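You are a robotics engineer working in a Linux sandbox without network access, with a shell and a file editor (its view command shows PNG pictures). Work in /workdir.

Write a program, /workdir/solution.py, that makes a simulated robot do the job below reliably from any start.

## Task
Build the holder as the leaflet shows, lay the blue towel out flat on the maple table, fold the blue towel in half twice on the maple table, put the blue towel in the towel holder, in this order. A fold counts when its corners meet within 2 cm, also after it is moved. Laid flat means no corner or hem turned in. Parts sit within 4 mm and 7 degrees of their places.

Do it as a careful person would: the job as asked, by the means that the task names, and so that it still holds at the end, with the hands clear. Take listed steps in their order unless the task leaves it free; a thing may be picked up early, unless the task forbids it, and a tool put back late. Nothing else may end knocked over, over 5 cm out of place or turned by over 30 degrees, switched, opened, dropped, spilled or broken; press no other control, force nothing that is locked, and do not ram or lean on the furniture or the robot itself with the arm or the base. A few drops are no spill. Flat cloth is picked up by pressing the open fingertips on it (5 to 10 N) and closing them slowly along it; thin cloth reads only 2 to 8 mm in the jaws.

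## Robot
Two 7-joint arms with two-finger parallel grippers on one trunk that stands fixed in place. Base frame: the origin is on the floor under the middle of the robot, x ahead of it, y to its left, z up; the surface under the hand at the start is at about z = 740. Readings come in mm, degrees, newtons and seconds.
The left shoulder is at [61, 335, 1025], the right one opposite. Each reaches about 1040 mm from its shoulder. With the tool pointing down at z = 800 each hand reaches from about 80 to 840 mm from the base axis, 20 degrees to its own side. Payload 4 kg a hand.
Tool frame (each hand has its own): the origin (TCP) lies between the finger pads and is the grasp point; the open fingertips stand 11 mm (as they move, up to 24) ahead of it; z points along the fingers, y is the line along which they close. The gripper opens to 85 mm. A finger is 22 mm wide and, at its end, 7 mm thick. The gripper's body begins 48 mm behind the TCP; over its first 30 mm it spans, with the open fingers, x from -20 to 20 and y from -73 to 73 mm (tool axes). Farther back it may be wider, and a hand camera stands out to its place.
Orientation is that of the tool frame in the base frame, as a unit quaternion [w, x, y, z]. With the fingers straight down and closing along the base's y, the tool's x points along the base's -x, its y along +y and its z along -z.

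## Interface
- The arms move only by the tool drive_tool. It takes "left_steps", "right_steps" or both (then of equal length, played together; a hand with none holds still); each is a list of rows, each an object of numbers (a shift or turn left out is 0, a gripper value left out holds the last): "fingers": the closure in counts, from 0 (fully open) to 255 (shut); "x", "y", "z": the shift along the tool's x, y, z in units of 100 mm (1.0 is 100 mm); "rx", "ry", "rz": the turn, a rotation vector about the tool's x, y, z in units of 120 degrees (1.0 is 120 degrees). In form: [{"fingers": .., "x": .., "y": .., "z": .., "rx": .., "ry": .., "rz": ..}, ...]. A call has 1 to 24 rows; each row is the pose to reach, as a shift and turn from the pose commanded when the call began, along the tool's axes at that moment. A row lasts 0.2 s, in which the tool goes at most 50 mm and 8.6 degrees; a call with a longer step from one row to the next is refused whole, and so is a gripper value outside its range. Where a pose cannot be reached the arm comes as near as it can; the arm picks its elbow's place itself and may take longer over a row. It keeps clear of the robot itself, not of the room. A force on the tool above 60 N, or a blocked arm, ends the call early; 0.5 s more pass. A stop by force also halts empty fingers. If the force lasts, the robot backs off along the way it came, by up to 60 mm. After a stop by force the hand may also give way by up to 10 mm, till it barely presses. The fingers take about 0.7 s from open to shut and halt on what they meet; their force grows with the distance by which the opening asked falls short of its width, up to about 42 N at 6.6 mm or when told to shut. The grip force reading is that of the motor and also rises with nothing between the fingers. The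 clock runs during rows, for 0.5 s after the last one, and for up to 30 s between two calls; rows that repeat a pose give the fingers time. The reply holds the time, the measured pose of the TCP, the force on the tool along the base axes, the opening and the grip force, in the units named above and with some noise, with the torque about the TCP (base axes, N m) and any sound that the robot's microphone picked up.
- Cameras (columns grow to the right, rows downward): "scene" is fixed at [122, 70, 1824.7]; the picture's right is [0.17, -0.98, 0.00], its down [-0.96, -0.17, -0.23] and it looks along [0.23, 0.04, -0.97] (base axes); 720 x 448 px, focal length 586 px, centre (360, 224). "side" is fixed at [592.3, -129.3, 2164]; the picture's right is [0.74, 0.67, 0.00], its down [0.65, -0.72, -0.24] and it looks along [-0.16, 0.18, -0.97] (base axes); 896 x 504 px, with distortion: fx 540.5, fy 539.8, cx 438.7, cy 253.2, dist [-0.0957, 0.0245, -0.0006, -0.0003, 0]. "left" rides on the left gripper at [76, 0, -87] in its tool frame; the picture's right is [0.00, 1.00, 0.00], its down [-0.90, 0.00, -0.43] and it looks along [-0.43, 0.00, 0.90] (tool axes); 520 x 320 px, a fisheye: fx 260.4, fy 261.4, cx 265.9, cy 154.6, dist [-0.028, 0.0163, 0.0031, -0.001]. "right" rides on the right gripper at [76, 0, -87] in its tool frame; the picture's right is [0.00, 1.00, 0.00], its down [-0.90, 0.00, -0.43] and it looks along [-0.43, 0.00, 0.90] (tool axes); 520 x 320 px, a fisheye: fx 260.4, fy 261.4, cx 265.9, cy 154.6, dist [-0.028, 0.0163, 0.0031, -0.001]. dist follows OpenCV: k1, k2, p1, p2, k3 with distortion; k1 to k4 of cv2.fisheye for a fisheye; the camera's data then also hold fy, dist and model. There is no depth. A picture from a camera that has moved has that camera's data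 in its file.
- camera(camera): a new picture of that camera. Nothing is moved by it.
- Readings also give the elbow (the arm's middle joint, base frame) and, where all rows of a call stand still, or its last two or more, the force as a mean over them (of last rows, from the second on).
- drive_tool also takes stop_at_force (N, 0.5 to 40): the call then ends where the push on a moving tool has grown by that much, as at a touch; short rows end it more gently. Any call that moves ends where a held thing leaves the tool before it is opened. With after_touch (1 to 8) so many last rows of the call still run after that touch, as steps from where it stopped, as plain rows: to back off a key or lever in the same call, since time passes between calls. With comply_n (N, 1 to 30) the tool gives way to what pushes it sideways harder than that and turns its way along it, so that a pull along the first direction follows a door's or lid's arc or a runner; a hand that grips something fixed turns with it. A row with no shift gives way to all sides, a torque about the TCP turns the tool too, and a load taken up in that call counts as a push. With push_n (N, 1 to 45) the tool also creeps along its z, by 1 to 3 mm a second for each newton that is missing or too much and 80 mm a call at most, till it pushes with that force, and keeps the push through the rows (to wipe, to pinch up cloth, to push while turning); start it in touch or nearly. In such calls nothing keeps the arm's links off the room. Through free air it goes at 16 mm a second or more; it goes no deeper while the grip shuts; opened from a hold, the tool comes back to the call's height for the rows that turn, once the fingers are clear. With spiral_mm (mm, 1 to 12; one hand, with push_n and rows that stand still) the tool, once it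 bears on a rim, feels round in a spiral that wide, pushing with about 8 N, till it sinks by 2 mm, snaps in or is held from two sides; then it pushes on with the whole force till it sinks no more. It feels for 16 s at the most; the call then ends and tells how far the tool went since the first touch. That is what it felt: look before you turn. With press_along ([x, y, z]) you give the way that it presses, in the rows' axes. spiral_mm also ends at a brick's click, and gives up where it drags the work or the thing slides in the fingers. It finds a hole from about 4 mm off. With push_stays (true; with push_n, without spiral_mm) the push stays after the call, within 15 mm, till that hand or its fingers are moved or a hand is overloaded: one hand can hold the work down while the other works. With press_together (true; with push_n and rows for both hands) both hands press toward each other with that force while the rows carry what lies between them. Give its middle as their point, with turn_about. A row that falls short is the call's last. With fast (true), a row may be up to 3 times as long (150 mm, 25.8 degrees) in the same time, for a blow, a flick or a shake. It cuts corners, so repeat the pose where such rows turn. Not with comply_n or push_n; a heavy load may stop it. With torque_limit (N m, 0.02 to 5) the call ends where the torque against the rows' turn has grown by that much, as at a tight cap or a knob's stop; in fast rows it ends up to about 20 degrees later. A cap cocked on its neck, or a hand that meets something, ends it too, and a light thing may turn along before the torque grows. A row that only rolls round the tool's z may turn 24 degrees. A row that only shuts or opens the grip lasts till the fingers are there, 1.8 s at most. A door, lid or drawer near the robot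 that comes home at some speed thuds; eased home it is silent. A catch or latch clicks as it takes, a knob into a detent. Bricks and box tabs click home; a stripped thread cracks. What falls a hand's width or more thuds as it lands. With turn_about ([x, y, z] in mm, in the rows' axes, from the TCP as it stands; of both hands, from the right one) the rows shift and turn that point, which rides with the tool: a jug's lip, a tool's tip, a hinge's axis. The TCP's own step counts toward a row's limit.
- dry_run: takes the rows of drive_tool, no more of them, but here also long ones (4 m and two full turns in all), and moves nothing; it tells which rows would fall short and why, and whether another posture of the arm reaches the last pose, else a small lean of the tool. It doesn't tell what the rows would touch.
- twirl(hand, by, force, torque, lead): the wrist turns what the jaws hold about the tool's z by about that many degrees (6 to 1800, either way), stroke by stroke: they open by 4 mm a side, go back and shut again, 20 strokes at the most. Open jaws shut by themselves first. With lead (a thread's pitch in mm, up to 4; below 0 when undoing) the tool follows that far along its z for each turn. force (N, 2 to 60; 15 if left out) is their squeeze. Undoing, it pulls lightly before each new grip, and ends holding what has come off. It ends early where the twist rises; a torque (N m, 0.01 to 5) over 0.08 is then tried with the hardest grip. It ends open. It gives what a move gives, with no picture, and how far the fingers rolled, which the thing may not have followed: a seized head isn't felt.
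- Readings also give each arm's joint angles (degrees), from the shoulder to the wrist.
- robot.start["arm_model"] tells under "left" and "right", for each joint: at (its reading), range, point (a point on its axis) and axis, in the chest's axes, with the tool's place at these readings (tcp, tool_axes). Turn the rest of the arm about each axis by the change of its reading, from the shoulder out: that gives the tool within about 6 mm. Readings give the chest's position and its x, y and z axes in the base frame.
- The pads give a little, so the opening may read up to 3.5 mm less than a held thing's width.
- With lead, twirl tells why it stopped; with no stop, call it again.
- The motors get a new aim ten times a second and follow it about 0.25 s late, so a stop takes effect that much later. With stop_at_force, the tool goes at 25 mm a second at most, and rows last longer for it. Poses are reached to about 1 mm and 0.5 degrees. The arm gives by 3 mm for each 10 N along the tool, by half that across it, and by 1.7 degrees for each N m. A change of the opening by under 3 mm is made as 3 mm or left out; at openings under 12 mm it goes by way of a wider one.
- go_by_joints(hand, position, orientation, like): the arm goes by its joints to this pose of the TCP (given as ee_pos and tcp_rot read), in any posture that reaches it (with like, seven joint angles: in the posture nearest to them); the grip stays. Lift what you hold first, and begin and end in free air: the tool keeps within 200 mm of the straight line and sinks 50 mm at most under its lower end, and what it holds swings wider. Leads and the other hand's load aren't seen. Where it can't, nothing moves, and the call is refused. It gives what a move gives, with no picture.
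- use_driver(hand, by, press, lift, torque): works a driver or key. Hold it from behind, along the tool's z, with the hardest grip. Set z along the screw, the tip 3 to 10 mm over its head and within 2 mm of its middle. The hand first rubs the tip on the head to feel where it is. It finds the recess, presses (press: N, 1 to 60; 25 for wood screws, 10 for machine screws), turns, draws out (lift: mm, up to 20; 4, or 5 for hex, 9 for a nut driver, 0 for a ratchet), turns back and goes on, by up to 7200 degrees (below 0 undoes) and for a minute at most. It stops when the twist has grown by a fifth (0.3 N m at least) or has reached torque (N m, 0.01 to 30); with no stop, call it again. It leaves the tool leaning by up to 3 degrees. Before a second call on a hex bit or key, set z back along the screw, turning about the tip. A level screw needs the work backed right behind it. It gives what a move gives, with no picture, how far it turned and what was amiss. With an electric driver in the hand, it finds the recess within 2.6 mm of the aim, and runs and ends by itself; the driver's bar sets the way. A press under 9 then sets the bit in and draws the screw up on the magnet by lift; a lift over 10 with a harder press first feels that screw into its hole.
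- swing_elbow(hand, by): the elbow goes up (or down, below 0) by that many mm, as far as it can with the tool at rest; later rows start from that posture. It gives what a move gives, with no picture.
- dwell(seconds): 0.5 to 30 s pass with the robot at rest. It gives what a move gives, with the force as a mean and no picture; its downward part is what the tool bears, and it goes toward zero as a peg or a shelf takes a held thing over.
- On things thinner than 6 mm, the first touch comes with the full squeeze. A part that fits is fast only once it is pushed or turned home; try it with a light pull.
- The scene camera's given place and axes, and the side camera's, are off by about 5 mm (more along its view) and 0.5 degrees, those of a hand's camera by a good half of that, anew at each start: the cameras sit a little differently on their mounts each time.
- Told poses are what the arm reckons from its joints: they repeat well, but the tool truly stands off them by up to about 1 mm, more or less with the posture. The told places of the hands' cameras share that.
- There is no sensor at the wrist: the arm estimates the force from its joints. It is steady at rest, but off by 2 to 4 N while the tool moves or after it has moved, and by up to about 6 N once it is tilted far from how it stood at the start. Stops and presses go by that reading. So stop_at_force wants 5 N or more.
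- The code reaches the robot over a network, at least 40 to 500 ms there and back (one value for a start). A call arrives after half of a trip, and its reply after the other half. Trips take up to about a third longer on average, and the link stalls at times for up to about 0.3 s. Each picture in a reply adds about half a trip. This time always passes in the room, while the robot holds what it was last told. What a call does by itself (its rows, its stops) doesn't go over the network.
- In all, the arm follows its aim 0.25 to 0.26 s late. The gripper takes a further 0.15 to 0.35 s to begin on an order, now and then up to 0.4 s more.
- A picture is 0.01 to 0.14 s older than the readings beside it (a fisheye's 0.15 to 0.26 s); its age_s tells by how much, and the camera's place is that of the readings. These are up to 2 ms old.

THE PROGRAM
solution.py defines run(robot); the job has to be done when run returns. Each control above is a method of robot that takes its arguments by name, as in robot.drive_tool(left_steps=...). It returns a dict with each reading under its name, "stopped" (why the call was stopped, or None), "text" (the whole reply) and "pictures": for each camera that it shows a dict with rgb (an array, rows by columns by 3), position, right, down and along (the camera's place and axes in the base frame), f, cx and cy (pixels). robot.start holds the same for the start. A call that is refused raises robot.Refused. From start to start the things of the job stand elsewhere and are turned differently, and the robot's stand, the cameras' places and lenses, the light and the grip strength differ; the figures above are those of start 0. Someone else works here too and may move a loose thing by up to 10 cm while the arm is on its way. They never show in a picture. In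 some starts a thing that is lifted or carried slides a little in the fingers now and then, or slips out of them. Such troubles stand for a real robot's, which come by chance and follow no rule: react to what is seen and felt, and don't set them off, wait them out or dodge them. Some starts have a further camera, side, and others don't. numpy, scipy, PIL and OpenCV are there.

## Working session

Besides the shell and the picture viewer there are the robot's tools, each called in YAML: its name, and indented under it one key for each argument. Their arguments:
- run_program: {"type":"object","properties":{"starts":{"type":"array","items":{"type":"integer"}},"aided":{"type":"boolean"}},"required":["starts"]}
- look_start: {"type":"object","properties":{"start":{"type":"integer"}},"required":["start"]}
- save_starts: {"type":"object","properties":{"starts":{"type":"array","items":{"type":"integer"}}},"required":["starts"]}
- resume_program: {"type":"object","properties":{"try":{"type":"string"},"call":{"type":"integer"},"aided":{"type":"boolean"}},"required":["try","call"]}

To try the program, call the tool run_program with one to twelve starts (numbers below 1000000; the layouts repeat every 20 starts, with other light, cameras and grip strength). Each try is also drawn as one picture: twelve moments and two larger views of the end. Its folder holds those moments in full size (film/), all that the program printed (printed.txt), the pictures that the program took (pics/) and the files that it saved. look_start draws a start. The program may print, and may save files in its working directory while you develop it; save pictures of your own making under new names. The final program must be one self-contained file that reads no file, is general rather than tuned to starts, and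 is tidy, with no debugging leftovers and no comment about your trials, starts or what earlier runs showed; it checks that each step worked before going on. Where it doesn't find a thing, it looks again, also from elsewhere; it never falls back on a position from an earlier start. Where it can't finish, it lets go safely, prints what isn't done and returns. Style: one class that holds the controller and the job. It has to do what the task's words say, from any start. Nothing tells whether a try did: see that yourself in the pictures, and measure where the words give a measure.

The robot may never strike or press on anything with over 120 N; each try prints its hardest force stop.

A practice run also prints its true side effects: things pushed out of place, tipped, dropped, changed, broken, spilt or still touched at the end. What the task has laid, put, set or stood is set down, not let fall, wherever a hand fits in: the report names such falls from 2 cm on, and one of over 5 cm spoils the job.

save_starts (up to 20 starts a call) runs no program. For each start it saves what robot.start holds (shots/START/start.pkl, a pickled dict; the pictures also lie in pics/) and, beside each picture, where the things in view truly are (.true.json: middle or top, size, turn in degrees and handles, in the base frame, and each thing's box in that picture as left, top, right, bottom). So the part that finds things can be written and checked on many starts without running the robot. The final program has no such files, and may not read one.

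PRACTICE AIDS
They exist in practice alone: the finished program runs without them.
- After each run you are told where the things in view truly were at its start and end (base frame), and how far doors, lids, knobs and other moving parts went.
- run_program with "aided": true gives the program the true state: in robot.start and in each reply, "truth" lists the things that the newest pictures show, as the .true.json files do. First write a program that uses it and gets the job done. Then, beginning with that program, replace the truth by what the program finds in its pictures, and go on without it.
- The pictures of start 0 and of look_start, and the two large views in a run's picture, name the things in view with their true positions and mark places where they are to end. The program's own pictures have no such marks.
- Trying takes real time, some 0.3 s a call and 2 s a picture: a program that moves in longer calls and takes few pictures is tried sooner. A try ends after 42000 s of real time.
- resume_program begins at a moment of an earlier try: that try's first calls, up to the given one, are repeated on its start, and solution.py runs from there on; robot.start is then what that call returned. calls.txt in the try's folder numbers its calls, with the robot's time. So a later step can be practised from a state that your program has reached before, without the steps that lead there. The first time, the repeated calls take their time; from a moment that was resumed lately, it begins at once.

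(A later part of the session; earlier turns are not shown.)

```bash
cd /workdir; cat src/d_build.py; cat sv.sh lg.py
```

```text
    # ------------------------------------------------------------------ building the holder

    def slat_place(self, name):
        """Where a slat belongs on the base as last seen."""
        base, top = self.base, TABLE + BASE[2]
        if name == 'cross':
            return standing(CROSS, local(base, NOTCH_OFFSET), top, base.yaw + 90)
        return standing(SIDE, local(base, 0, GROOVE_OFFSET if name == 'left' else -GROOVE_OFFSET), top - GROOVE[2], base.yaw)

    def see_base(self, views, calibrate=False):
        """Find the base in the views. True if it was found."""
        view = views[-1]
        guesses = [(self.base.middle[:2], self.base.yaw)] if self.base else []
        for xy, yaw in chain(guesses, oblongs(overhead(view, view.walnut, TABLE + BASE[2]), BASE, 20, 0.4)):
            known, mount = self.base, self.mount[view.hand]
            self.base = standing(BASE, xy, TABLE, yaw)
            slats = [self.slat_place(name) for name in self.seated]
            if self.fit(self.base, views, slats, calibrate, (9, 9, 6, 6, 4, 3, 2.5, 2.5)) > (0.7 if mount.any() or calibrate else 0.45):
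                return True
            self.base, self.mount[view.hand] = known, mount
        return False

    def find_base(self, hand, yaw=None):
        """Look for the base where it was, then from higher up along the table."""
        places = [(np.array([380.0, y]), 1180) for y in (-200, -50, -350, 150)]
        self.use(hand)
        for xy, height in ([(self.base.middle[:2], 1060)] if self.base else []) + places:
            for _ in range(2):
                self.travel({hand: self.vantage(hand, xy, height, yaw)}, hold=1)
                if not self.see_base([self.look(hand)]):
                    break
                if height < 1100 and np.linalg.norm(self.base.middle[:2] - xy) < 30:
                    return
                xy, height = self.base.middle[:2], 1060
        raise RuntimeError('the base of the holder was not found')

    def calibrate(self, hand):
        """Learn how the hand's camera sits from views of the base with the hand turned and shifted."""
        for _ in range(3):
            self.find_base(hand)
            views = []
            for yaw, across in ((-260, 0), (-180, 80), (-180, -80), (-100, 0)):
                aim = self.vantage(hand, local(self.base, 0, across), 1035, self.base.yaw + yaw)
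                if self.reaches(hand, aim):
                    self.travel({hand: aim}, hold=1)
                    views.append(self.look(hand))
            if self.see_base(views, calibrate=True):
                return
        raise RuntimeError('a camera could not be calibrated')

    def inspect(self, slat):
        """Three views across a slat, from the hand that is nearer to it."""
        hand, xy = 'left' if slat.middle[1] > 0 else 'right', slat.middle[:2]
        self.use(hand)
        yaw = wrap(slat.yaw - 90, self.easy_yaw(hand, xy), 180)
        views = []
        for slant in (-21, 0, 21):
            self.travel({hand: self.vantage(hand, xy, 1030, yaw, slant, 14)}, widths={hand: OPEN}, hold=1)
            views.append(self.look(hand))
        return views

    def find_slat(self, size, near):
        """Look for a slat of this size near a place, then all along the table. Gives it and the others seen."""
        for spot in (near, *(np.array([380.0, y]) for y in (500, 300, 100, -100, -300))):
            hand = 'left' if spot[1] > 0 else 'right'
            self.use(hand)
            self.travel({hand: self.vantage(hand, spot, 1150, -180)}, widths={hand: OPEN}, hold=1)
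            slats = self.see_slats([self.look(hand)]) or [standing(size, spot, TABLE, 0)]
            guess = min(slats, key=lambda slat: np.linalg.norm(slat.middle[:2] - spot))
            for _ in range(3):
                slats = self.see_slats(self.inspect(guess))
                slat = min((slat for slat in slats if slat.size == size), default=None,
                           key=lambda slat: np.linalg.norm(slat.middle[:2] - near) - 400 * slat.score)
                if slat is None:
                    break
                if np.linalg.norm((slat.middle - guess.middle)[:2]) < 45 and abs(wrap(slat.yaw - guess.yaw, 0, 180)) < 20:
                    return slat, [other for other in slats if other is not slat]
                guess = slat
        raise RuntimeError('a slat was not found')

    def stand(self, size):
        """Where on the base the left hand leaves a slat for the right one."""
        return standing(size, local(self.base, 0, 50), TABLE + BASE[2], self.base.yaw)

    def plan(self, hand, slat, name, along=0.0):
        """The most upright grip on the slat's faces with which the hand brings it to its seat, else to the stand."""
        goals = [(name, False)] + [(name, True)] * (name == 'cross') if (hand, name) != ('left', 'right') else []
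        for goals in (goals, [('stand', False)] * (hand == 'left')):
            for pitch, yaw, (goal, turned) in product(sorted(range(-36, 29, 2), key=abs), (-180, 0), goals):
                plan = SimpleNamespace(grip=pose([along, 0, slat.size[2] / 2 - BITE], yaw, pitch), size=slat.size,
                                       goal=goal, turned=turned)
                tilts = (-6, 6) if goal in HANDS else (0,)
                aims = [self.holding(hand, thing, plan.grip) + pose([0, 0, up], 0, tilt)
                        for thing, some in ((slat, (0,)), (self.target(plan), tilts))
                        for up, tilt in product((-5, max(0, CARRY - foot(thing))), some)]
                if all(self.reaches(hand, aim, 5) and abs(self.posture(hand, aim)[0] - 180 - aim[3]) < 162 for aim in aims):
                    return plan
        return None

    def target(self, plan):
        seat = self.stand(plan.size) if plan.goal == 'stand' else self.slat_place(plan.goal)
        return standing(seat.size, seat.middle[:2], foot(seat), seat.yaw + 180 * plan.turned)

    def grasp(self, hand, thing, grip, width, depth):
        """Move in along the fingers and close on a slat that is this wide. True if the hand has it."""
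        aim = self.holding(hand, thing, grip)
        back = pose(-frame(*aim[3:])[:, 2], 0)
        self.travel({hand: aim + (depth + 14) * back}, widths={hand: min(width + 14, OPEN)})
        if not self.go({hand: aim}, step=8, stop_at_force=10):
            self.go({hand: self.at[hand] + 3 * back})
        if np.linalg.norm(self.at[hand][:3] - aim[:3]) < 8:
            self.grip([hand], 0)
            if abs(self.width(hand) - width) < 4.5:
                self.held[hand] = width - 6
                return True
        self.let_go(hand, width)
        return False

    def let_go(self, hand, width=SIDE[1]):
        self.grip([hand], min(width + 14, OPEN))
        self.shift([hand], -(BITE + 25) * self.axes(hand)[:, 2], step=25)

    def lift(self, hand, thing):
        """Raise a grasped slat to where it clears the others and the towel."""
        self.shift([hand], [0, 0, CARRY - foot(thing)], step=14, ease=True)

    def crowding(self, slat, others):
        """The direction in which a lying slat has to move for the fingers to fit beside it, if any."""
        across = heading(slat.yaw + 90)
        for side, other in product((1, -1), others):
            beside = slat.middle[:2] + side * np.outer(np.arange(0, slat.size[2] / 2 + 42, 4), across)
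            if other.axes[2, 2] > 0.7 and inside(other, beside, 6).any():
                return -side * across
        return None

    def nudge(self, hand, slat, toward):
        """Press on the slat, on its upper edge if it stands steeply, and drag it."""
        steep = abs(slat.axes[2, 2]) > 0.6
        spot = slat.middle + slat.axes @ (np.sign(slat.axes[2]) * slat.size / 2 * [0, 1, steep])
        aim = pose(spot + [*(4 * toward * steep), 0], wrap(slat.yaw, self.easy_yaw(hand, spot), 180))
        self.travel({hand: aim + pose([0, 0, 20], 0)}, widths={hand: 0})
        self.go({hand: aim - pose([0, 0, 10], 0)}, step=4, stop_at_force=6)
        self.shift([hand], [*(toward * (70 if steep else 45)), 0], step=3, push_n=8 if steep else 12)
        self.shift([hand], [0, 0, 40])

    def turn_upright(self, giver, taker, slat, name, end):
        """Pick a lying slat up by its edges and pass it to the other hand. Gives that hand's plan."""
        side, face = 1 if taker == 'left' else -1, np.sign(slat.axes[2, 1])
        meeting = standing(slat.size, (410, self.base.middle[1] + 215), CARRY,
                           20 * side + 90 * (1 + face * side), 0, 45 * face)
        depth = 4 + drawn_back(slat.size[2])
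        for along, pitch, yaw in product((32 * end, -32 * end), sorted(range(-20, 21, 4), key=abs), (-180, 0)):
            edges = pose([along, -face * depth, 0], yaw, pitch, -90 * face * np.cos(np.radians(yaw)))
            plan = self.plan(taker, meeting, name, -along)
            if plan and all(self.reaches(giver, self.holding(giver, thing, edges), -35) for thing in (slat, meeting)):
                break
        else:
            return None
        if not self.grasp(giver, slat, edges, slat.size[2], depth):
            return None
        self.lift(giver, slat)
        self.go({giver: self.holding(giver, meeting, edges)}, step=30, ease=True)
        taken = self.grasp(taker, meeting, plan.grip, SIDE[1], BITE + 25)
        if not taken:
            self.go({giver: self.holding(giver, standing(slat.size, meeting.middle[:2], TABLE - 2, meeting.yaw, 0, 90 * face), edges)},
                    step=8, stop_at_force=9)
        self.let_go(giver, slat.size[2])
        self.use(taker)
        return plan if taken else None

    def approach(self, hand, plan):
        """Carry the held slat to the base, and see where the base is now."""
        over = standing(plan.size, local(self.base, 45, 135), CARRY, self.target(plan).yaw)
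        self.go({hand: self.holding(hand, over, plan.grip)}, step=35, ease=True, hold=1)
        if not self.see_base([self.look(hand)]):
            self.find_base(hand, self.at[hand][3])
        self.say(f'base {self.base.middle[:2]} {self.base.yaw:.2f}', [hand])

    def seat_slat(self, hand, plan):
        """Lower the held slat into its place by feel. True if it is there."""
        seat = self.target(plan)
        depth = rim = {'cross': 48.0, 'stand': 0.0}.get(plan.goal, GROOVE[2])

        def aim(along, across, height, tilt=0.0):
            xy = local(seat, along + seat.size[2] / 2 * np.sin(np.radians(tilt)), across)
            return self.holding(hand, standing(seat.size, xy, foot(seat) + rim + height, seat.yaw, tilt), plan.grip)

        def lower(along, across=0.0, end=-depth - 3):
            """Come down at this offset till the slat bears, and tell how far under the rim that is."""
            self.go({hand: aim(along, across, end)}, step=4, stop_at_force=9)
            return aim(0, 0, 0)[2] - self.tip(hand)[2]

        def hop(sunk, along):
            self.play({hand: [self.at[hand] + pose([0, 0, 2], 0), aim(along, 0, 2 - sunk)]})
            return lower(along)

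        if plan.goal == 'stand':
            self.go({hand: aim(0, 0, 30)}, step=30, ease=True)
            lower(0, 0, -12)
            return True
        aside = 17 * np.sign((self.base.middle - seat.middle)[:2] @ heading(seat.yaw + 90))
        self.go({hand: aim(7, aside, 30)}, step=30, ease=True)
        for lead, wide in ((1, 3.5), (-1, 5.0), (1, 7.0), (-1, 9.0)):
            # Setting the slat down beside its seat levels it in the fingers and gives the rim's height.
            rim -= lower(7 * lead, aside, -14)
            self.say(f'rim {rim:.1f}', [hand])
            self.shift([hand], [0, 0, 4])
            sweep = np.interp(np.arange(15), [0, 7, 12, 14], [-wide, wide, -wide, 0])
            if plan.goal == 'cross':
                self.play({hand: [aim(7 * lead, -wide, 3), *(aim(7 * lead, across, -3.5) for across in sweep)]})
                sunk = lower(7 * lead)
                self.say(f'swept {sunk:.1f}', [hand])
                offsets = SEARCH if sunk > 16 else ()
            else:
                back, tilt = -lead * 3 * wide, lead * 6
                self.play({hand: [aim(back, -wide, 3, tilt), *(aim(back, across, -3.5, tilt) for across in sweep),
                                  aim(back, 0, -8, tilt), aim(back / 2, 0, -8, tilt), aim(0, 0, -8, tilt),
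                                  aim(lead, 0, -8, tilt / 2)]})
                sunk = lower(lead)
                self.say(f'swept {sunk:.1f}', [hand])
                offsets = lead * np.arange(3.5, 14, 2.5) if sunk > 3 else ()
            for along in offsets:
                if sunk < depth - 2.5:
                    sunk = hop(sunk, along)
                    self.say(f'hop {along} {sunk:.1f}', [hand])
            if sunk >= depth - 2.5:
                return True
            self.shift([hand], [0, 0, sunk + 12], step=10)
            self.go({hand: aim(-7 * lead, aside, 10)})
        lower(0, aside, -14)
        return False

    def pick_slat(self, name, slat, others, misses):
        """Take the slat as it stands or lies, or else move it to lie better. Gives the hand that has it and its plan."""
        hand, other = ('left', 'right') if slat.middle[1] > 120 else ('right', 'left')
        on_base = inside(self.base, slat.middle[:2])
        away = self.crowding(slat, others + [self.slat_place(seated) for seated in self.seated])
        self.use(hand)
        if slat.axes[2, 2] > 0.96 and misses % 3 < 2:
            plan = self.plan(hand, slat, name)
            if not plan or not self.grasp(hand, slat, plan.grip, SIDE[1], BITE):
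                return hand, None
            if on_base and slat.size == SIDE:
                self.shift([hand], [0, 0, TABLE + BASE[2] + 30 - foot(slat)], step=14, ease=True)
            else:
                self.lift(hand, slat)
                self.approach(hand, plan)
            return hand, plan
        if abs(slat.axes[2, 2]) < 0.6 and away is None and misses % 3 < 2:
            plan = self.turn_upright(hand, other, slat, name, (-1) ** misses)
            if plan:
                self.approach(other, plan)
            return other, plan
        rising = slat.axes[:2, 2] * np.sign(slat.axes[2, 2])
        if away is None and 0.1 < abs(slat.axes[2, 2]) < 0.98:
            away = -unit(rising)
        elif away is None:
            away = heading(wrap(slat.yaw, 0, 180) - 90 * np.sign(slat.middle[1] - self.base.middle[1] - 200))
        self.nudge(hand, slat, away)
        return hand, None

    def install(self, name):
        """Bring a slat to its seat, wherever it stands or has fallen."""
        size, near, misses, passed = self.slat_place(name).size, np.array([380.0, 540.0]), 0, False
        for _ in range(16):
            if passed or inside(self.base, near, 40):
                self.find_base('right')
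            slat, others = (self.stand(size), []) if passed else self.find_slat(size, near)
            misses = misses + 1 if np.linalg.norm(slat.middle[:2] - near) < 6 and not passed else 0
            near, passed = slat.middle[:2], False
            try:
                hand, plan = self.pick_slat(name, slat, others, misses)
                if plan:
                    there = self.seat_slat(hand, plan)
                    near, misses, passed = self.tip(hand)[:2], -1, plan.goal == 'stand'
                    self.let_go(hand)
                    if there and not passed:
                        return self.seated.append(name)
            except InterruptedError as slip:
                near, misses = slip.args[0], -1
                self.say('SLIPPED')
                for hand in HANDS:
                    if self.at[hand][2] < CLEAR:
                        self.let_go(hand)
        raise RuntimeError('a slat did not go into its place')

    def build_holder(self):
        for hand in ('right', 'left'):
            self.calibrate(hand)
        for name in ('right', 'left', 'cross'):
            self.install(name)
#!/bin/bash
# sv.sh run start [from] [to]
grep -v "see1\|^hop\|^base\|^none" runs/$(printf %03d $1)_start$2/say.txt | sed 's/ F\[.*\] w/ w/; s/([0-9]*) / /; s/  */ /g; s/\.[0-9]\([] ]\)/\1/g' | cut -c1-110 | sed -n "${3:-1},${4:-200}p"
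import sys,re,numpy as np
from scipy.spatial.transform import Rotation as R
run,st,a,b=map(int,sys.argv[1:5]); hs=sys.argv[5:] or ['left']
for blk in re.split(r'(?m)^(?=#\d+ )',open(f'/workdir/runs/{run:03d}_start{st}/log.txt').read())[1:]:
    n=int(blk.split()[0][1:])
    if not a<=n<=b: continue
    g=lambda k:eval(re.search(k+r': (.*)',blk).group(1)); o=[]
    for h in hs:
        M=R.from_quat(np.roll(g(h+'_tcp_rot'),-1)).as_matrix(); y,r,p=R.from_matrix(M*[-1,1,-1]).as_euler('ZXY',degrees=True)
        o.append(f"{h[0]}{(g(h+'_ee_pos')+24*M[:,2]).round().astype(int).tolist()} {y:.0f},{-p:.0f},{r:.0f} F{np.round(g(h+'_contact_force')).astype(int).tolist()} w{g(h+'_grip_width')}".replace(', ',','))
    extra=[l[:130] for l in blk.split('\n')[1:] if l and not l.startswith(('left_','right_','chest'))]
    print(n,re.search(r'\{(.*?)\}',blk).group(1).replace("'",'')[:22],g('clock'),*o,*extra)
```

run_program:
  starts: [108,109,110,111,112,113,114,115]
  aided: true

```text
start 108: the program ran to its end; ended at 509 s after 233 calls; force stops 0; side effects: none; picture: runs/046_start108/film.png
truly, at the start (base frame, mm): towel holder middle [383.0, -256.0, 749.0], turned -101.0 degrees; side slat middle [380.0, 455.0, 782.0], turned -90.0 degrees; side slat middle [380.0, 415.0, 782.0], turned -90.0 degrees; cross slat middle [380.0, 375.0, 786.0], turned -90.0 degrees; blue towel middle [382.0, 86.0, 761.0], its own corners [[458.0, -4.0, 741.0], [402.0, 83.0, 741.0], [352.0, 247.0, 741.0], [470.0, 91.0, 741.0]], 27% lying open; maple table top [585.0, 70.0, 740.0], turned -90.0 degrees; towel holder top [366.0, -253.0, 759.0], turned -101.0 degrees; slat board middle [380.0, 415.0, 754.0], turned -90.0 degrees; towel holder leaflet middle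 [722.0, 41.0, 873.0], turned -93.0 degrees
truly, at the end (base frame, mm): towel holder middle [384.0, -257.0, 749.0], turned -101.0 degrees; side slat middle [366.0, -353.0, 777.0], turned -101.0 degrees; side slat middle [404.0, -161.0, 777.0], turned -101.0 degrees; cross slat middle [493.0, -278.0, 793.0], turned -11.0 degrees; blue towel middle [343.0, -257.0, 773.0], its own corners [[338.0, -206.0, 760.0], [446.0, -324.0, 760.0], [444.0, -326.0, 760.0], [379.0, -322.0, 760.0]], 24% lying open; maple table top [585.0, 70.0, 740.0], turned -90.0 degrees; towel holder top [367.0, -253.0, 759.0], turned -101.0 degrees; slat board middle [380.0, 416.0, 754.0], turned -90.0 degrees; towel holder leaflet middle [722.0, 41.0, 873.0], turned -93.0 degrees

start 109: the program ran to its end; ended at 503 s after 232 calls; force stops 0; side effects: none; picture: runs/046_start109/film.png
truly, at the start (base frame, mm): towel holder middle [401.0, -207.0, 749.0], turned -84.0 degrees; side slat middle [371.0, 500.0, 782.0], turned -91.0 degrees; side slat middle [371.0, 460.0, 782.0], turned -91.0 degrees; cross slat middle [370.0, 420.0, 786.0], turned -91.0 degrees; blue towel middle [382.0, 136.0, 761.0], its own corners [[458.0, 46.0, 741.0], [402.0, 133.0, 741.0], [352.0, 297.0, 741.0], [470.0, 141.0, 741.0]], 27% lying open; maple table top [585.0, 120.0, 740.0], turned -90.0 degrees; towel holder top [383.0, -209.0, 759.0], turned -84.0 degrees; slat board middle [371.0, 460.0, 754.0], turned -91.0 degrees; towel holder leaflet middle [711.0, 125.0, 873.0], turned -85.0 degrees
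truly, at the end (base frame, mm): towel holder middle [402.0, -207.0, 749.0], turned -83.0 degrees; side slat middle [414.0, -304.0, 777.0], turned -84.0 degrees; side slat middle [391.0, -110.0, 777.0], turned -83.0 degrees; cross slat middle [512.0, -194.0, 793.0], turned -173.0 degrees; blue towel middle [364.0, -219.0, 768.0], its own corners [[324.0, -229.0, 760.0], [275.0, -154.0, 763.0], [275.0, -145.0, 760.0], [278.0, -158.0, 760.0]], 26% lying open; maple table top [585.0, 120.0, 740.0], turned -90.0 degrees; towel holder top [384.0, -209.0, 759.0], turned -83.0 degrees; slat board middle [371.0, 461.0, 754.0], turned -91.0 degrees

start 110: the program ran to its end; ended at 476 s after 232 calls; force stops 0; side effects: none; picture: runs/046_start110/film.png
truly, at the start (base frame, mm): towel holder middle [401.0, -218.0, 749.0], turned -89.0 degrees; side slat middle [363.0, 509.0, 782.0], turned -81.0 degrees; side slat middle [369.0, 470.0, 782.0], turned -81.0 degrees; cross slat middle [375.0, 430.0, 786.0], turned -81.0 degrees; blue towel middle [382.0, 136.0, 761.0], its own corners [[458.0, 46.0, 741.0], [402.0, 133.0, 741.0], [352.0, 297.0, 741.0], [470.0, 141.0, 741.0]], 27% lying open; maple table top [585.0, 120.0, 740.0], turned -90.0 degrees; towel holder top [383.0, -219.0, 759.0], turned -89.0 degrees; slat board middle [369.0, 470.0, 754.0], turned -81.0 degrees; towel holder leaflet middle [690.0, 129.0, 873.0], turned -98.0 degrees
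truly, at the end (base frame, mm): towel holder middle [403.0, -219.0, 749.0], turned -89.0 degrees; side slat middle [401.0, -121.0, 777.0], turned -89.0 degrees; side slat middle [404.0, -317.0, 777.0], turned -89.0 degrees; cross slat middle [513.0, -216.0, 793.0], turned 1.0 degrees; blue towel middle [399.0, 146.0, 743.0], its own corners [[532.0, -26.0, 741.0], [265.0, -44.0, 741.0], [283.0, 345.0, 744.0], [531.0, 325.0, 741.0]], 94% lying open; maple table top [585.0, 120.0, 740.0], turned -90.0 degrees; towel holder top [385.0, -219.0, 759.0], turned -89.0 degrees; towel holder leaflet middle [690.0, 129.0, 873.0], turned -98.0 degrees; slat board middle [369.0, 470.0, 754.0], turned -81.0 degrees
FAILED not flat

start 111: the program ran to its end; ended at 448 s after 237 calls; force stops 0; side effects: none; picture: runs/046_start111/film.png
truly, at the start (base frame, mm): towel holder middle [361.0, -219.0, 749.0], turned -86.0 degrees; side slat middle [405.0, 509.0, 782.0], turned -90.0 degrees; side slat middle [405.0, 469.0, 782.0], turned -90.0 degrees; cross slat middle [405.0, 429.0, 786.0], turned -90.0 degrees; blue towel middle [382.0, 136.0, 761.0], its own corners [[458.0, 46.0, 741.0], [402.0, 133.0, 741.0], [352.0, 297.0, 741.0], [470.0, 141.0, 741.0]], 27% lying open; maple table top [585.0, 120.0, 740.0], turned -90.0 degrees; towel holder top [343.0, -220.0, 759.0], turned -86.0 degrees; slat board middle [405.0, 469.0, 754.0], turned -90.0 degrees; towel holder leaflet middle [697.0, 118.0, 873.0], turned -98.0 degrees
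truly, at the end (base frame, mm): towel holder middle [364.0, -219.0, 749.0], turned -86.0 degrees; side slat middle [371.0, -316.0, 777.0], turned -86.0 degrees; side slat middle [358.0, -121.0, 777.0], turned -86.0 degrees; cross slat middle [474.0, -210.0, 793.0], turned -176.0 degrees; blue towel middle [301.0, -234.0, 777.0], its own corners [[244.0, -291.0, 760.0], [237.0, -159.0, 760.0], [230.0, -183.0, 760.0], [245.0, -283.0, 760.0]], 26% lying open; maple table top [585.0, 120.0, 740.0], turned -90.0 degrees; towel holder top [346.0, -220.0, 759.0], turned -86.0 degrees; slat board middle [405.0, 470.0, 754.0], turned -90.0 degrees

start 112: the program ran to its end; ended at 38 s after 23 calls; force stops 0; side effects: none; picture: runs/046_start112/film.png
truly, at the start (base frame, mm): towel holder middle [376.0, -229.0, 749.0], turned -81.0 degrees; side slat middle [380.0, 508.0, 782.0], turned -91.0 degrees; side slat middle [380.0, 468.0, 782.0], turned -91.0 degrees; cross slat middle [380.0, 428.0, 786.0], turned -91.0 degrees; blue towel middle [382.0, 136.0, 761.0], its own corners [[458.0, 46.0, 741.0], [402.0, 133.0, 741.0], [352.0, 297.0, 741.0], [470.0, 141.0, 741.0]], 27% lying open; maple table top [585.0, 120.0, 740.0], turned -90.0 degrees; towel holder top [358.0, -231.0, 759.0], turned -81.0 degrees; slat board middle [380.0, 468.0, 754.0], turned -91.0 degrees; towel holder leaflet middle [707.0, 120.0, 873.0], turned -88.0 degrees
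truly, at the end (base frame, mm): towel holder middle [376.0, -229.0, 749.0], turned -81.0 degrees; side slat middle [380.0, 508.0, 782.0], turned -91.0 degrees; side slat middle [380.0, 468.0, 782.0], turned -91.0 degrees; cross slat middle [380.0, 428.0, 786.0], turned -91.0 degrees; blue towel middle [382.0, 136.0, 761.0], its own corners [[458.0, 46.0, 741.0], [402.0, 133.0, 741.0], [352.0, 297.0, 741.0], [470.0, 141.0, 741.0]], 27% lying open; maple table top [585.0, 120.0, 740.0], turned -90.0 degrees; towel holder top [358.0, -231.0, 759.0], turned -81.0 degrees
FAILED a hand could not get to its place

start 113: the program ran to its end; ended at 496 s after 255 calls; force stops 0; side effects: none; picture: runs/046_start113/film.png
truly, at the start (base frame, mm): towel holder middle [407.0, -124.0, 749.0], turned -103.0 degrees; side slat middle [367.0, 609.0, 782.0], turned -94.0 degrees; side slat middle [364.0, 569.0, 782.0], turned -94.0 degrees; cross slat middle [361.0, 529.0, 786.0], turned -94.0 degrees; blue towel middle [382.0, 236.0, 761.0], its own corners [[458.0, 146.0, 741.0], [402.0, 233.0, 741.0], [352.0, 397.0, 741.0], [470.0, 241.0, 741.0]], 27% lying open; maple table top [585.0, 220.0, 740.0], turned -90.0 degrees; towel holder top [389.0, -120.0, 759.0], turned -103.0 degrees; slat board middle [364.0, 569.0, 754.0], turned -94.0 degrees; towel holder leaflet middle [692.0, 206.0, 873.0], turned -90.0 degrees
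truly, at the end (base frame, mm): towel holder middle [408.0, -122.0, 749.0], turned -103.0 degrees; side slat middle [430.0, -27.0, 777.0], turned -102.0 degrees; side slat middle [387.0, -218.0, 777.0], turned -103.0 degrees; cross slat middle [516.0, -145.0, 793.0], turned -13.0 degrees; blue towel middle [431.0, 243.0, 742.0], its own corners [[484.0, 63.0, 741.0], [320.0, 37.0, 741.0], [286.0, 430.0, 748.0], [562.0, 443.0, 741.0]], 88% lying open; maple table top [585.0, 220.0, 740.0], turned -90.0 degrees; towel holder top [391.0, -119.0, 759.0], turned -103.0 degrees; towel holder leaflet middle [692.0, 206.0, 873.0], turned -90.0 degrees; slat board middle [364.0, 569.0, 754.0], turned -94.0 degrees
FAILED not flat

start 114: the program ran to its end; ended at 469 s after 234 calls; force stops 0; side effects: none; picture: runs/046_start114/film.png
truly, at the start (base frame, mm): towel holder middle [355.0, -202.0, 749.0], turned -91.0 degrees; side slat middle [362.0, 506.0, 782.0], turned -94.0 degrees; side slat middle [359.0, 466.0, 782.0], turned -94.0 degrees; cross slat middle [356.0, 426.0, 786.0], turned -94.0 degrees; blue towel middle [382.0, 136.0, 761.0], its own corners [[458.0, 46.0, 741.0], [402.0, 133.0, 741.0], [352.0, 297.0, 741.0], [470.0, 141.0, 741.0]], 27% lying open; maple table top [585.0, 120.0, 740.0], turned -90.0 degrees; towel holder top [337.0, -202.0, 759.0], turned -91.0 degrees; slat board middle [359.0, 466.0, 754.0], turned -94.0 degrees; towel holder leaflet middle [688.0, 108.0, 873.0], turned -99.0 degrees
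truly, at the end (base frame, mm): towel holder middle [359.0, -202.0, 749.0], turned -90.0 degrees; side slat middle [360.0, -300.0, 777.0], turned -90.0 degrees; side slat middle [359.0, -104.0, 777.0], turned -90.0 degrees; cross slat middle [469.0, -203.0, 793.0], turned -180.0 degrees; blue towel middle [306.0, -114.0, 780.0], its own corners [[304.0, -110.0, 761.0], [421.0, -226.0, 760.0], [194.0, -47.0, 743.0], [346.0, -30.0, 741.0]], 29% lying open; maple table top [585.0, 120.0, 740.0], turned -90.0 degrees; towel holder top [341.0, -202.0, 759.0], turned -90.0 degrees; slat board middle [359.0, 466.0, 754.0], turned -94.0 degrees; towel holder leaflet middle [688.0, 108.0, 873.0], turned -99.0 degrees

start 115: the program ran to its end; ended at 527 s after 233 calls; force stops 0; side effects: none; picture: runs/046_start115/film.png
truly, at the start (base frame, mm): towel holder middle [367.0, -256.0, 749.0], turned -93.0 degrees; side slat middle [417.0, 450.0, 782.0], turned -102.0 degrees; side slat middle [409.0, 411.0, 782.0], turned -102.0 degrees; cross slat middle [401.0, 372.0, 786.0], turned -102.0 degrees; blue towel middle [382.0, 86.0, 761.0], its own corners [[458.0, -4.0, 741.0], [402.0, 83.0, 741.0], [352.0, 247.0, 741.0], [470.0, 91.0, 741.0]], 27% lying open; maple table top [585.0, 70.0, 740.0], turned -90.0 degrees; towel holder top [349.0, -256.0, 759.0], turned -93.0 degrees; towel holder leaflet middle [714.0, 58.0, 873.0], turned -87.0 degrees; slat board middle [409.0, 411.0, 754.0], turned -102.0 degrees
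truly, at the end (base frame, mm): towel holder middle [367.0, -257.0, 749.0], turned -93.0 degrees; side slat middle [363.0, -355.0, 777.0], turned -93.0 degrees; side slat middle [373.0, -159.0, 777.0], turned -93.0 degrees; cross slat middle [477.0, -262.0, 793.0], turned 177.0 degrees; blue towel middle [328.0, -260.0, 767.0], its own corners [[333.0, -278.0, 760.0], [249.0, -183.0, 763.0], [251.0, -172.0, 762.0], [246.0, -184.0, 760.0]], 27% lying open; maple table top [585.0, 70.0, 740.0], turned -90.0 degrees; towel holder top [349.0, -256.0, 759.0], turned -93.0 degrees; slat board middle [409.0, 413.0, 754.0], turned -102.0 degrees
```

```bash
cd /workdir; for s in 108 109 110 111 112 113 114 115; do echo "== $s"; grep -E "^(SEE|SLIPPED|BUILT|FLAT|FOLDED|FAILED|hung|laid|over|390|270|gap)" runs/046_start$s/say.txt | cut -c1-215; done
```

```text
== 108
BUILT #113 t236(470) 
SEE p29 stray 33 sides [162. 235. 110. 219.] mid [385. 116.] | open 0.27 top 811 L 96 171 S 103 196 D 272 68 [[458,-4,1],[402,83,1],[352,247,1],[470,91,1]] #118 t245(490) 
270.0 [366. 246.] 0.40 a-57 i-147 [468.  90.] 1.00 a114 i-156 #118 t245(490) 
gap 138 #133 t290(758) stopped l: [ 327.9  115.3 1146.1] F[0.7, 1.7, 1.8] w2.3 r: [ 469.9  117.1 1146.5] F[1.0, 0.0, 0.3] w2.3
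SEE p31 stray 12 sides [287. 396. 222. 375.] mid [390. 117.] | open 0.9 top 780 L 396 357 S 275 216 D 435 461 [[507,-89,1],[234,-54,1],[305,296,1],[521,307,1]] #147 t320(945) 
390.0 [520. 306.] 1.00 a-90 i180 [502. -88.] 1.00 a78 i168 #147 t320(945) 
gap 298 #155 t339(1047)  l: [ 400.5  263.2 1022.5] F[-1.8, 1.0, 0.6] w2.8 r: [ 399.6  -34.3 1023.1] F[3.9, 0.1, 0.7] w2.8
SEE p33 stray 8 sides [271. 387. 276. 393.] mid [394. 117.] | open 1.0 top 751 L 388 389 S 268 267 D 475 469 [[530,-80,1],[262,-74,1],[267,315,10],[534,308,1]] #171 t369(1231) 
FLAT #171 t369(1231) 
hung open 0.05 top 953 L 7 12 S 268 269 D 275 262 [[533,108,14],[266,127,17],[260,137,18],[528,113,14]] #178 t389(1317) 
laid open 0.48 top 763 L 6 9 S 273 275 D 280 268 [[535,-8,2],[262,-6,2],[255,-1,1],[530,-5,1]] #181 t398(1387) 
SEE p35 stray 9 sides [195. 279. 194. 278.] mid [393.  88.] | open 0.5 top 754 L 6 9 S 273 275 D 280 268 [[535,-8,2],[262,-6,2],[255,-1,1],[530,-5,1]] #189 t414(1426) 
hung open 0.08 top 900 L 8 19 S 33 9 D 14 28 [[411,-7,21],[381,4,27],[399,1,21],[407,-1,18]] #196 t441(1601) 
laid open 0.25 top 770 L 12 4 S 13 4 D 13 3 [[354,-15,1],[344,-8,4],[342,-11,2],[344,-8,1]] #199 t450(1670) 
SEE p37 stray 5 sides [198. 139. 196. 135.] mid [404.  87.] | open 0.27 top 759 L 12 3 S 12 3 D 13 3 [[351,-13,2],[341,-6,4],[339,-8,2],[341,-6,1]] #207 t463(1713) 
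FOLDED #207 t463(1713) 
hung open 0.13 top 1004 L 138 4 S 156 23 D 153 26 [[417,-32,110],[343,2,243],[343,3,239],[350,15,221]] #215 t484(1802) 
over open 0.12 top 1001 L 141 5 S 156 14 D 153 18 [[358,-236,105],[308,-307,234],[305,-306,230],[304,-298,219]] #216 t488(1835) 
laid open 0.2 top 819 L 124 5 S 140 19 D 138 23 [[338,-207,20],[410,-326,34],[407,-326,30],[392,-319,21]] #219 t496(1905) 
SEE p38 stray 53 sides [150. 215. 187. 160.] mid [ 336. -245.] | open 0.24 top 813 L 123 3 S 160 65 D 160 67 [[338,-206,20],[446,-324,20],[444,-326,20],[379,-322,20]] #226 t508(1983) 
== 109
BUILT #112 t233(474) 
SEE p29 stray 38 sides [158. 226. 113. 226.] mid [384. 166.] | open 0.27 top 811 L 96 171 S 103 196 D 272 68 [[458,46,1],[402,133,1],[352,297,1],[470,141,1]] #117 t242(493) 
270.0 [364. 298.] 0.40 a-56 i-146 [468. 144.] 1.00 a120 i-150 #117 t242(493) 
gap 137 #132 t278(704) stopped l: [ 327.9  161.8 1145. ] F[3.7, -0.3, 0.2] w2.2 r: [ 469.3  161.3 1146.2] F[-1.5, 0.3, -1.2] w2.2
SEE p31 stray 12 sides [220. 386. 219. 382.] mid [397. 159.] | open 0.78 top 777 L 390 367 S 171 211 D 434 412 [[498,-42,1],[329,-19,1],[305,347,1],[516,348,1]] #146 t310(909) 
390.0 [514. 348.] 1.00 a-96 i174 [494. -40.] 1.00 a78 i168 #146 t310(909) 
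gap 298 #154 t330(1009)  l: [ 399.6  309.8 1022.3] F[1.6, 0.9, 0.8] w3.0 r: [ 399.9   11.4 1023.6] F[0.3, -0.3, -1.5] w2.2
SEE p33 stray 6 sides [268. 391. 278. 393.] mid [394. 169.] | open 1.0 top 754 L 390 389 S 272 270 D 475 474 [[531,-30,1],[259,-23,1],[268,366,11],[538,360,1]] #170 t359(1194) 
FLAT #170 t359(1194) 
hung open 0.07 top 952 L 6 12 S 267 268 D 274 261 [[537,162,15],[270,178,16],[264,188,18],[531,164,16]] #177 t384(1324) 
laid open 0.5 top 764 L 11 14 S 274 276 D 281 269 [[537,32,2],[263,31,1],[256,43,1],[532,42,1]] #180 t394(1392) 
SEE p35 stray 8 sides [193. 278. 191. 279.] mid [393. 128.] | open 0.51 top 758 L 11 14 S 274 276 D 281 269 [[537,32,2],[263,31,1],[256,43,1],[532,42,1]] #188 t408(1428) 
hung open 0.08 top 899 L 6 13 S 24 13 D 11 26 [[404,37,19],[381,36,26],[393,39,21],[405,43,18]] #195 t432(1570) 
laid open 0.24 top 772 L 13 2 S 15 2 D 13 5 [[357,29,1],[343,33,3],[345,34,2],[346,36,1]] #198 t440(1635) 
SEE p37 stray 7 sides [137. 196. 140. 195.] mid [404. 130.] | open 0.27 top 759 L 13 2 S 15 3 D 13 5 [[350,32,1],[336,37,3],[338,38,2],[340,40,1]] #206 t452(1671) 
FOLDED #206 t452(1671) 
hung open 0.07 top 1004 L 105 12 S 106 13 D 111 22 [[431,190,34],[347,192,99],[341,202,97],[347,213,93]] #214 t477(1810) 
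over open 0.08 top 1004 L 113 9 S 115 23 D 118 27 [[323,-253,32],[301,-162,99],[304,-155,95],[327,-157,92]] #215 t482(1857) 
laid open 0.23 top 817 L 87 10 S 89 13 D 97 5 [[327,-236,20],[277,-162,23],[276,-153,20],[275,-166,20]] #218 t490(1917) 
SEE p38 stray 39 sides [181. 216. 148. 129.] mid [ 371. -214.] | open 0.26 top 811 L 85 9 S 90 13 D 97 6 [[324,-229,20],[275,-154,23],[275,-145,20],[278,-158,20]] #225 t502(1988) 
== 110
BUILT #121 t234(490) 
SEE p29 stray 38 sides [160. 229. 111. 227.] mid [383. 166.] | open 0.27 top 811 L 96 171 S 103 196 D 272 68 [[458,46,1],[402,133,1],[352,297,1],[470,141,1]] #126 t243(507) 
270.0 [362. 298.] 0.40 a-57 i-147 [466. 140.] 1.00 a114 i-156 #126 t243(507) 
gap 138 #141 t286(767) stopped l: [ 328.2  140.2 1145.8] F[5.2, -0.7, -0.3] w2.3 r: [ 469.9  141.1 1146.4] F[-1.0, -0.6, -1.9] w2.3
SEE p31 stray 22 sides [259. 381. 255. 393.] mid [394. 142.] | open 0.92 top 766 L 381 381 S 219 246 D 424 467 [[468,-42,1],[249,-38,1],[285,341,2],[531,334,1]] #155 t314(935) 
270.0 [280. 306.] 0.40 a6 i-84 [526. 332.] 0.98 a-174 i-84 #155 t314(935) 
gap 178 #170 t358(1212)  l: [ 310.3  139.8 1145.6] F[0.6, 0.4, -0.1] w2.6 r: [ 490.1  140.6 1145.9] F[1.5, -0.6, -1.1] w2.3
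SEE p33 stray 40 sides [230. 381. 257. 300.] mid [369. 164.] | open 0.75 top 779 L 378 281 S 157 258 D 416 335 [[442,-35,1],[325,70,1],[276,346,15],[533,332,1]] #184 t386(1411) 
390.0 [530. 328.] 0.82 a-90 i180 [438. -34.] 1.00 a72 i162 #184 t386(1412) 
gap 283 #192 t404(1504) stopped l: [ 400.4  282.8 1022.6] F[0.0, -2.6, 0.2] w2.6 r: [ 400.    -4.6 1023.6] F[1.8, 2.2, -0.2] w2.3
SEE p35 stray 10 sides [277. 358. 261. 394.] mid [402. 150.] | open 0.94 top 756 L 366 388 S 272 240 D 462 449 [[531,-38,1],[259,-30,1],[292,357,5],[530,328,1]] #208 t432(1675) 
390.0 [530. 324.] 0.73 a-72 i-162 [530. -34.] 0.99 a90 i180 #208 t432(1675) 
gap 267 #216 t449(1750) stopped l: [ 400.5  274.2 1022.8] F[1.0, 0.7, 0.2] w2.6 r: [ 399.7    3.2 1023.1] F[2.6, 3.3, 0.2] w2.6
SEE p37 stray 12 sides [273. 351. 263. 396.] mid [397. 145.] | open 0.94 top 758 L 351 389 S 268 249 D 447 455 [[532,-26,1],[265,-44,1],[283,345,4],[531,325,1]] #232 t476(1908) 
FAILED RuntimeError('not flat') #232 t476(1908)  l: [ 455.9  233.7 1054.8] F[2.2, 0.5, 0.4] w85.1 r: [ 332.    14.2 1047.5] F[2.0, -0.7, -0.5] w85.1
== 111
BUILT #117 t207(439) 
SEE p29 stray 35 sides [160. 232. 110. 223.] mid [384. 166.] | open 0.27 top 811 L 96 171 S 103 196 D 272 68 [[458,46,1],[402,133,1],[352,297,1],[470,141,1]] #122 t216(454) 
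270.0 [362. 298.] 0.40 a-56 i-146 [468. 142.] 1.00 a120 i-150 #122 t216(454) 
gap 137 #137 t252(682) stopped l: [ 328.7  152.6 1145.7] F[2.3, 0.6, -1.1] w2.6 r: [ 469.7  152.  1145.4] F[-3.6, 0.0, 1.4] w2.3
SEE p31 stray 13 sides [267. 387. 229. 372.] mid [392. 154.] | open 0.87 top 766 L 391 360 S 268 240 D 452 454 [[514,-43,1],[247,-18,1],[275,341,4],[515,348,1]] #151 t280(847) 
390.0 [512. 342.] 1.00 a-90 i180 [512. -42.] 1.00 a84 i174 #151 t280(847) 
gap 285 #159 t296(928) stopped l: [ 401.1  296.2 1022.7] F[-0.2, -2.9, -0.8] w2.3 r: [ 399.     6.8 1023.6] F[1.3, 4.0, -0.3] w2.3
SEE p33 stray 6 sides [275. 389. 269. 395.] mid [400. 171.] | open 0.99 top 751 L 391 392 S 274 264 D 479 472 [[536,-27,1],[262,-19,1],[273,373,8],[537,364,3]] #175 t322(1092) 
FLAT #175 t322(1092) 
hung open 0.06 top 954 L 5 13 S 263 270 D 273 260 [[530,167,3],[268,179,19],[258,187,17],[527,171,4]] #182 t346(1213) 
laid open 0.5 top 763 L 8 11 S 275 277 D 284 268 [[540,8,3],[265,15,1],[256,22,1],[533,12,1]] #185 t355(1281) 
SEE p35 stray 10 sides [279. 196. 278. 194.] mid [399. 107.] | open 0.53 top 756 L 8 11 S 275 277 D 284 268 [[540,9,3],[265,15,1],[256,22,1],[533,12,1]] #193 t367(1314) 
hung open 0.08 top 899 L 7 17 S 27 17 D 20 28 [[419,17,19],[394,14,28],[400,19,13],[417,22,15]] #200 t388(1452) 
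laid open 0.25 top 772 L 13 13 S 6 7 D 16 12 [[357,8,1],[353,7,6],[341,8,1],[345,14,1]] #203 t395(1517) 
SEE p37 stray 5 sides [138. 195. 138. 198.] mid [401. 106.] | open 0.27 top 759 L 13 12 S 8 8 D 17 10 [[346,12,1],[340,11,6],[329,13,1],[335,18,1]] #211 t406(1552) 
FOLDED #211 t406(1552) 
hung open 0.12 top 999 L 21 13 S 148 137 D 153 133 [[484,119,21],[362,162,92],[355,171,85],[467,130,17]] #219 t426(1675) 
over open 0.12 top 998 L 15 15 S 132 116 D 129 121 [[254,-294,20],[265,-184,93],[276,-184,83],[258,-280,20]] #220 t431(1710) 
laid open 0.23 top 829 L 8 26 S 129 97 D 105 121 [[245,-291,20],[241,-162,20],[234,-187,20],[245,-283,20]] #223 t438(1748) 
SEE p38 stray 22 sides [160. 207. 137. 217.] mid [ 309. -226.] | open 0.26 top 820 L 8 25 S 132 101 D 109 124 [[244,-291,20],[237,-159,20],[230,-183,20],[245,-283,20]] #230 t448(1793) 
== 112
FAILED RuntimeError('a hand could not get to its place') #23 t38(72)  l: [ 350.2 -275.1  900.4] F[0.6, 0.8, 0.8] w85.1 r: [ 339.4 -560.1  960.2] F[-0.8, 0.0, -0.2] w85.1
== 113
SLIPPED #108 t205(393) stopped l: [385.  428.5 875.4] F[-0.8, -0.4, 1.1] w0.0 r: [ 340.6 -560.3  959.7] F[-0.1, -0.8, 0.8] w24.4
SLIPPED #125 t235(447) stopped l: [327.3 448.7 805. ] F[0.7, 0.2, 0.7] w17.6 r: [ 340.5 -560.3  959.6] F[0.6, -1.1, -0.3] w24.4
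BUILT #171 t321(665) 
SEE p40 stray 39 sides [160. 236. 107. 222.] mid [384. 267.] | open 0.27 top 811 L 96 171 S 103 196 D 272 68 [[458,146,1],[402,233,1],[352,397,1],[470,241,1]] #176 t328(680) 
270.0 [364. 396.] 0.40 a-56 i-146 [468. 242.] 1.00 a120 i-150 #176 t328(680) 
gap 136 #191 t364(895) stopped l: [ 328.7  257.7 1147.4] F[2.3, 0.7, 0.9] w2.8 r: [ 468.9  258.  1145.2] F[-2.6, -0.3, 1.1] w2.4
SEE p42 stray 20 sides [170. 398. 233. 369.] mid [380. 255.] | open 0.72 top 773 L 389 366 S 77 204 D 376 418 [[399,72,1],[322,72,1],[311,438,1],[515,443,1]] #205 t393(1068) 
390.0 [512. 440.] 0.93 a-96 i174 [448.  60.] 0.70 a84 i174 #205 t393(1068) 
gap 298 #213 t411(1169)  l: [ 400.4  405.6 1022.5] F[-1.2, -2.3, 0.0] w2.4 r: [ 400.3  109.2 1022.9] F[-0.4, 0.2, 0.4] w5.2
SEE p44 stray 8 sides [391. 201. 392. 277.] mid [411. 233.] | open 0.87 top 759 L 388 389 S 159 270 D 407 470 [[484,61,2],[330,23,1],[269,407,12],[536,446,1]] #229 t439(1346) 
270.0 [266. 408.] 0.97 a6 i-84 [536. 442.] 1.00 a180 i-90 #229 t439(1346) 
SLIPPED #235 t453(1394)  l: [324.3 400.9 790.6] F[-0.6, -0.2, 0.0] w2.4 r: [480.8 432.1 793.6] F[0.0, 0.5, 0.1] w0.0
SEE p46 stray 10 sides [387. 207. 392. 269.] mid [412. 235.] | open 0.86 top 760 L 389 387 S 164 267 D 411 469 [[484,61,2],[323,28,1],[269,411,3],[534,447,1]] #242 t464(1421) 
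270.0 [270. 410.] 0.75 a12 i-78 [534. 442.] 1.00 a-174 i-84 #242 t464(1421) 
SLIPPED #249 t486(1507)  l: [339.8 559.2 960. ] F[0.7, 0.8, 0.6] w85.2 r: [503.5 429.3 793. ] F[-0.4, 0.2, 1.0] w0.0
SEE p48 stray 17 sides [393. 197. 395. 275.] mid [419. 242.] | open 0.88 top 759 L 388 395 S 166 276 D 417 473 [[484,63,1],[320,37,1],[286,430,8],[562,443,1]] #255 t495(1525) 
FAILED RuntimeError('not flat') #255 t495(1525)  l: [ 454.9  356.7 1055. ] F[-1.1, 0.0, 0.9] w85.2 r: [ 331.9  137.7 1046.9] F[0.9, -0.8, -0.1] w84.8
== 114
BUILT #114 t220(441) 
SEE p29 stray 38 sides [158. 239. 105. 221.] mid [383. 168.] | open 0.27 top 811 L 96 171 S 103 196 D 272 68 [[458,46,1],[402,133,1],[352,297,1],[470,141,1]] #119 t229(459) 
270.0 [360. 298.] 0.40 a-55 i-145 [466. 144.] 0.87 a120 i-150 #119 t229(459) 
gap 137 #134 t265(661) stopped l: [ 329.1  153.6 1146.3] F[1.7, -0.8, -0.5] w2.4 r: [ 470.   152.9 1146. ] F[-1.1, 0.6, 0.3] w2.4
SEE p31 stray 22 sides [260. 387. 210. 377.] mid [390. 155.] | open 0.85 top 771 L 386 371 S 269 237 D 454 456 [[511,-43,1],[243,-20,1],[282,349,5],[519,343,1]] #148 t294(840) 
390.0 [516. 340.] 0.92 a-90 i180 [510. -36.] 0.98 a90 i180 #148 t294(840) 
gap 298 #156 t311(923)  l: [ 399.6  301.9 1023.2] F[0.4, 0.0, -0.8] w2.4 r: [ 399.9    4.3 1022.8] F[-0.8, 1.4, 0.1] w2.4
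SEE p33 stray 6 sides [272. 386. 273. 390.] mid [393. 155.] | open 0.99 top 750 L 390 393 S 268 270 D 477 473 [[529,-41,1],[261,-39,1],[262,354,7],[532,349,1]] #172 t339(1087) 
FLAT #172 t339(1087) 
hung open 0.06 top 951 L 4 13 S 265 272 D 276 261 [[533,148,14],[268,164,14],[258,173,14],[529,150,14]] #179 t360(1178) 
laid open 0.48 top 763 L 5 10 S 272 277 D 280 269 [[534,23,3],[262,21,1],[254,27,1],[531,27,1]] #182 t369(1241) 
SEE p35 stray 7 sides [193. 278. 192. 276.] mid [392. 120.] | open 0.51 top 755 L 5 10 S 272 277 D 280 269 [[534,23,3],[262,21,1],[254,27,1],[531,27,1]] #190 t381(1273) 
hung open 0.11 top 900 L 70 52 S 25 90 D 64 88 [[408,27,21],[384,28,29],[360,64,1],[448,81,1]] #197 t404(1420) 
laid open 0.26 top 784 L 74 83 S 28 79 D 110 63 [[370,13,1],[349,31,1],[299,97,1],[377,87,1]] #200 t411(1479) 
SEE p37 stray 51 sides [187. 193. 200. 133.] mid [399. 120.] | open 0.29 top 784 L 73 83 S 27 80 D 110 63 [[370,13,1],[349,30,1],[298,96,1],[377,86,1]] #208 t423(1517) 
FOLDED #208 t423(1517) 
hung open 0.17 top 1005 L 96 243 S 198 83 D 152 235 [[405,-5,57],[354,65,235],[288,75,1],[370,65,1]] #216 t446(1649) 
over open 0.24 top 1006 L 146 315 S 201 151 D 172 325 [[314,-161,56],[279,-243,236],[195,-50,1],[345,-29,1]] #217 t450(1681) 
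laid open 0.27 top 827 L 93 271 S 155 153 D 128 221 [[304,-110,21],[377,-246,34],[194,-48,3],[346,-30,1]] #220 t458(1730) 
SEE p38 stray 53 sides [145. 147. 267. 237.] mid [ 297. -147.] | open 0.29 top 824 L 93 290 S 165 153 D 128 211 [[304,-110,21],[421,-226,20],[194,-47,3],[346,-30,1]] #227 t469(1787) 
== 115
BUILT #113 t240(487) 
SEE p29 stray 41 sides [160. 245. 104. 222.] mid [383. 118.] | open 0.27 top 811 L 96 171 S 103 196 D 272 68 [[458,-4,1],[402,83,1],[352,247,1],[470,91,1]] #118 t249(508) 
270.0 [360. 248.] 0.40 a-56 i-146 [466.  90.] 0.99 a114 i-156 #118 t249(508) 
gap 138 #133 t297(806) stopped l: [ 329.2   94.2 1145.5] F[3.5, 0.6, 0.7] w3.0 r: [ 471.3   94.2 1145.6] F[-1.9, 1.0, 0.1] w2.3
SEE p31 stray 16 sides [283. 390. 195. 377.] mid [400.  99.] | open 0.85 top 776 L 390 352 S 274 215 D 427 458 [[522,-96,1],[249,-77,1],[303,271,8],[517,294,1]] #147 t328(995) 
390.0 [514. 290.] 1.00 a-90 i180 [518. -96.] 1.00 a84 i174 #147 t328(996) 
gap 298 #155 t349(1095)  l: [ 400.3  242.8 1024. ] F[1.6, -0.1, 0.5] w2.3 r: [ 400.3  -54.8 1022.8] F[-0.3, 1.1, -0.4] w2.3
SEE p33 stray 8 sides [271. 390. 273. 392.] mid [393.  98.] | open 1.0 top 755 L 390 388 S 269 268 D 472 473 [[530,-99,1],[261,-94,1],[268,294,11],[536,291,1]] #171 t379(1280) 
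FLAT #171 t379(1280) 
hung open 0.07 top 952 L 5 14 S 266 272 D 276 262 [[535,94,15],[269,105,15],[260,114,20],[531,96,14]] #178 t405(1411) 
laid open 0.49 top 764 L 5 15 S 271 276 D 279 268 [[533,-26,3],[262,-24,1],[254,-12,6],[530,-22,1]] #181 t414(1491) 
SEE p35 stray 9 sides [277. 192. 278. 195.] mid [392.  70.] | open 0.5 top 757 L 5 15 S 271 276 D 279 268 [[533,-26,3],[262,-24,1],[254,-12,6],[530,-22,1]] #189 t429(1535) 
hung open 0.08 top 900 L 2 30 S 43 16 D 16 43 [[419,-20,22],[379,-24,38],[403,-17,21],[418,-21,21]] #196 t452(1689) 
laid open 0.24 top 773 L 9 11 S 5 5 D 13 10 [[361,-31,1],[361,-29,6],[350,-26,5],[352,-28,1]] #199 t460(1751) 
SEE p37 stray 5 sides [135. 196. 142. 198.] mid [400.  72.] | open 0.26 top 759 L 10 9 S 6 5 D 13 8 [[343,-24,1],[340,-22,6],[332,-18,5],[334,-20,1]] #207 t473(1783) 
FOLDED #207 t473(1783) 
hung open 0.08 top 1001 L 110 10 S 112 19 D 119 22 [[447,150,36],[353,133,95],[344,136,94],[349,153,86]] #215 t500(1953) 
over open 0.08 top 1000 L 114 8 S 116 24 D 121 29 [[298,-292,32],[272,-199,97],[276,-192,96],[299,-193,89]] #216 t506(1995) 
laid open 0.24 top 811 L 126 11 S 125 13 D 132 5 [[327,-282,21],[250,-184,24],[252,-173,23],[247,-185,20]] #219 t514(2054) 
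SEE p38 stray 22 sides [186. 145. 195. 175.] mid [ 329. -260.] | open 0.27 top 801 L 128 11 S 127 13 D 134 4 [[333,-278,20],[249,-183,23],[251,-172,22],[246,-184,20]] #226 t526(2126) 
```

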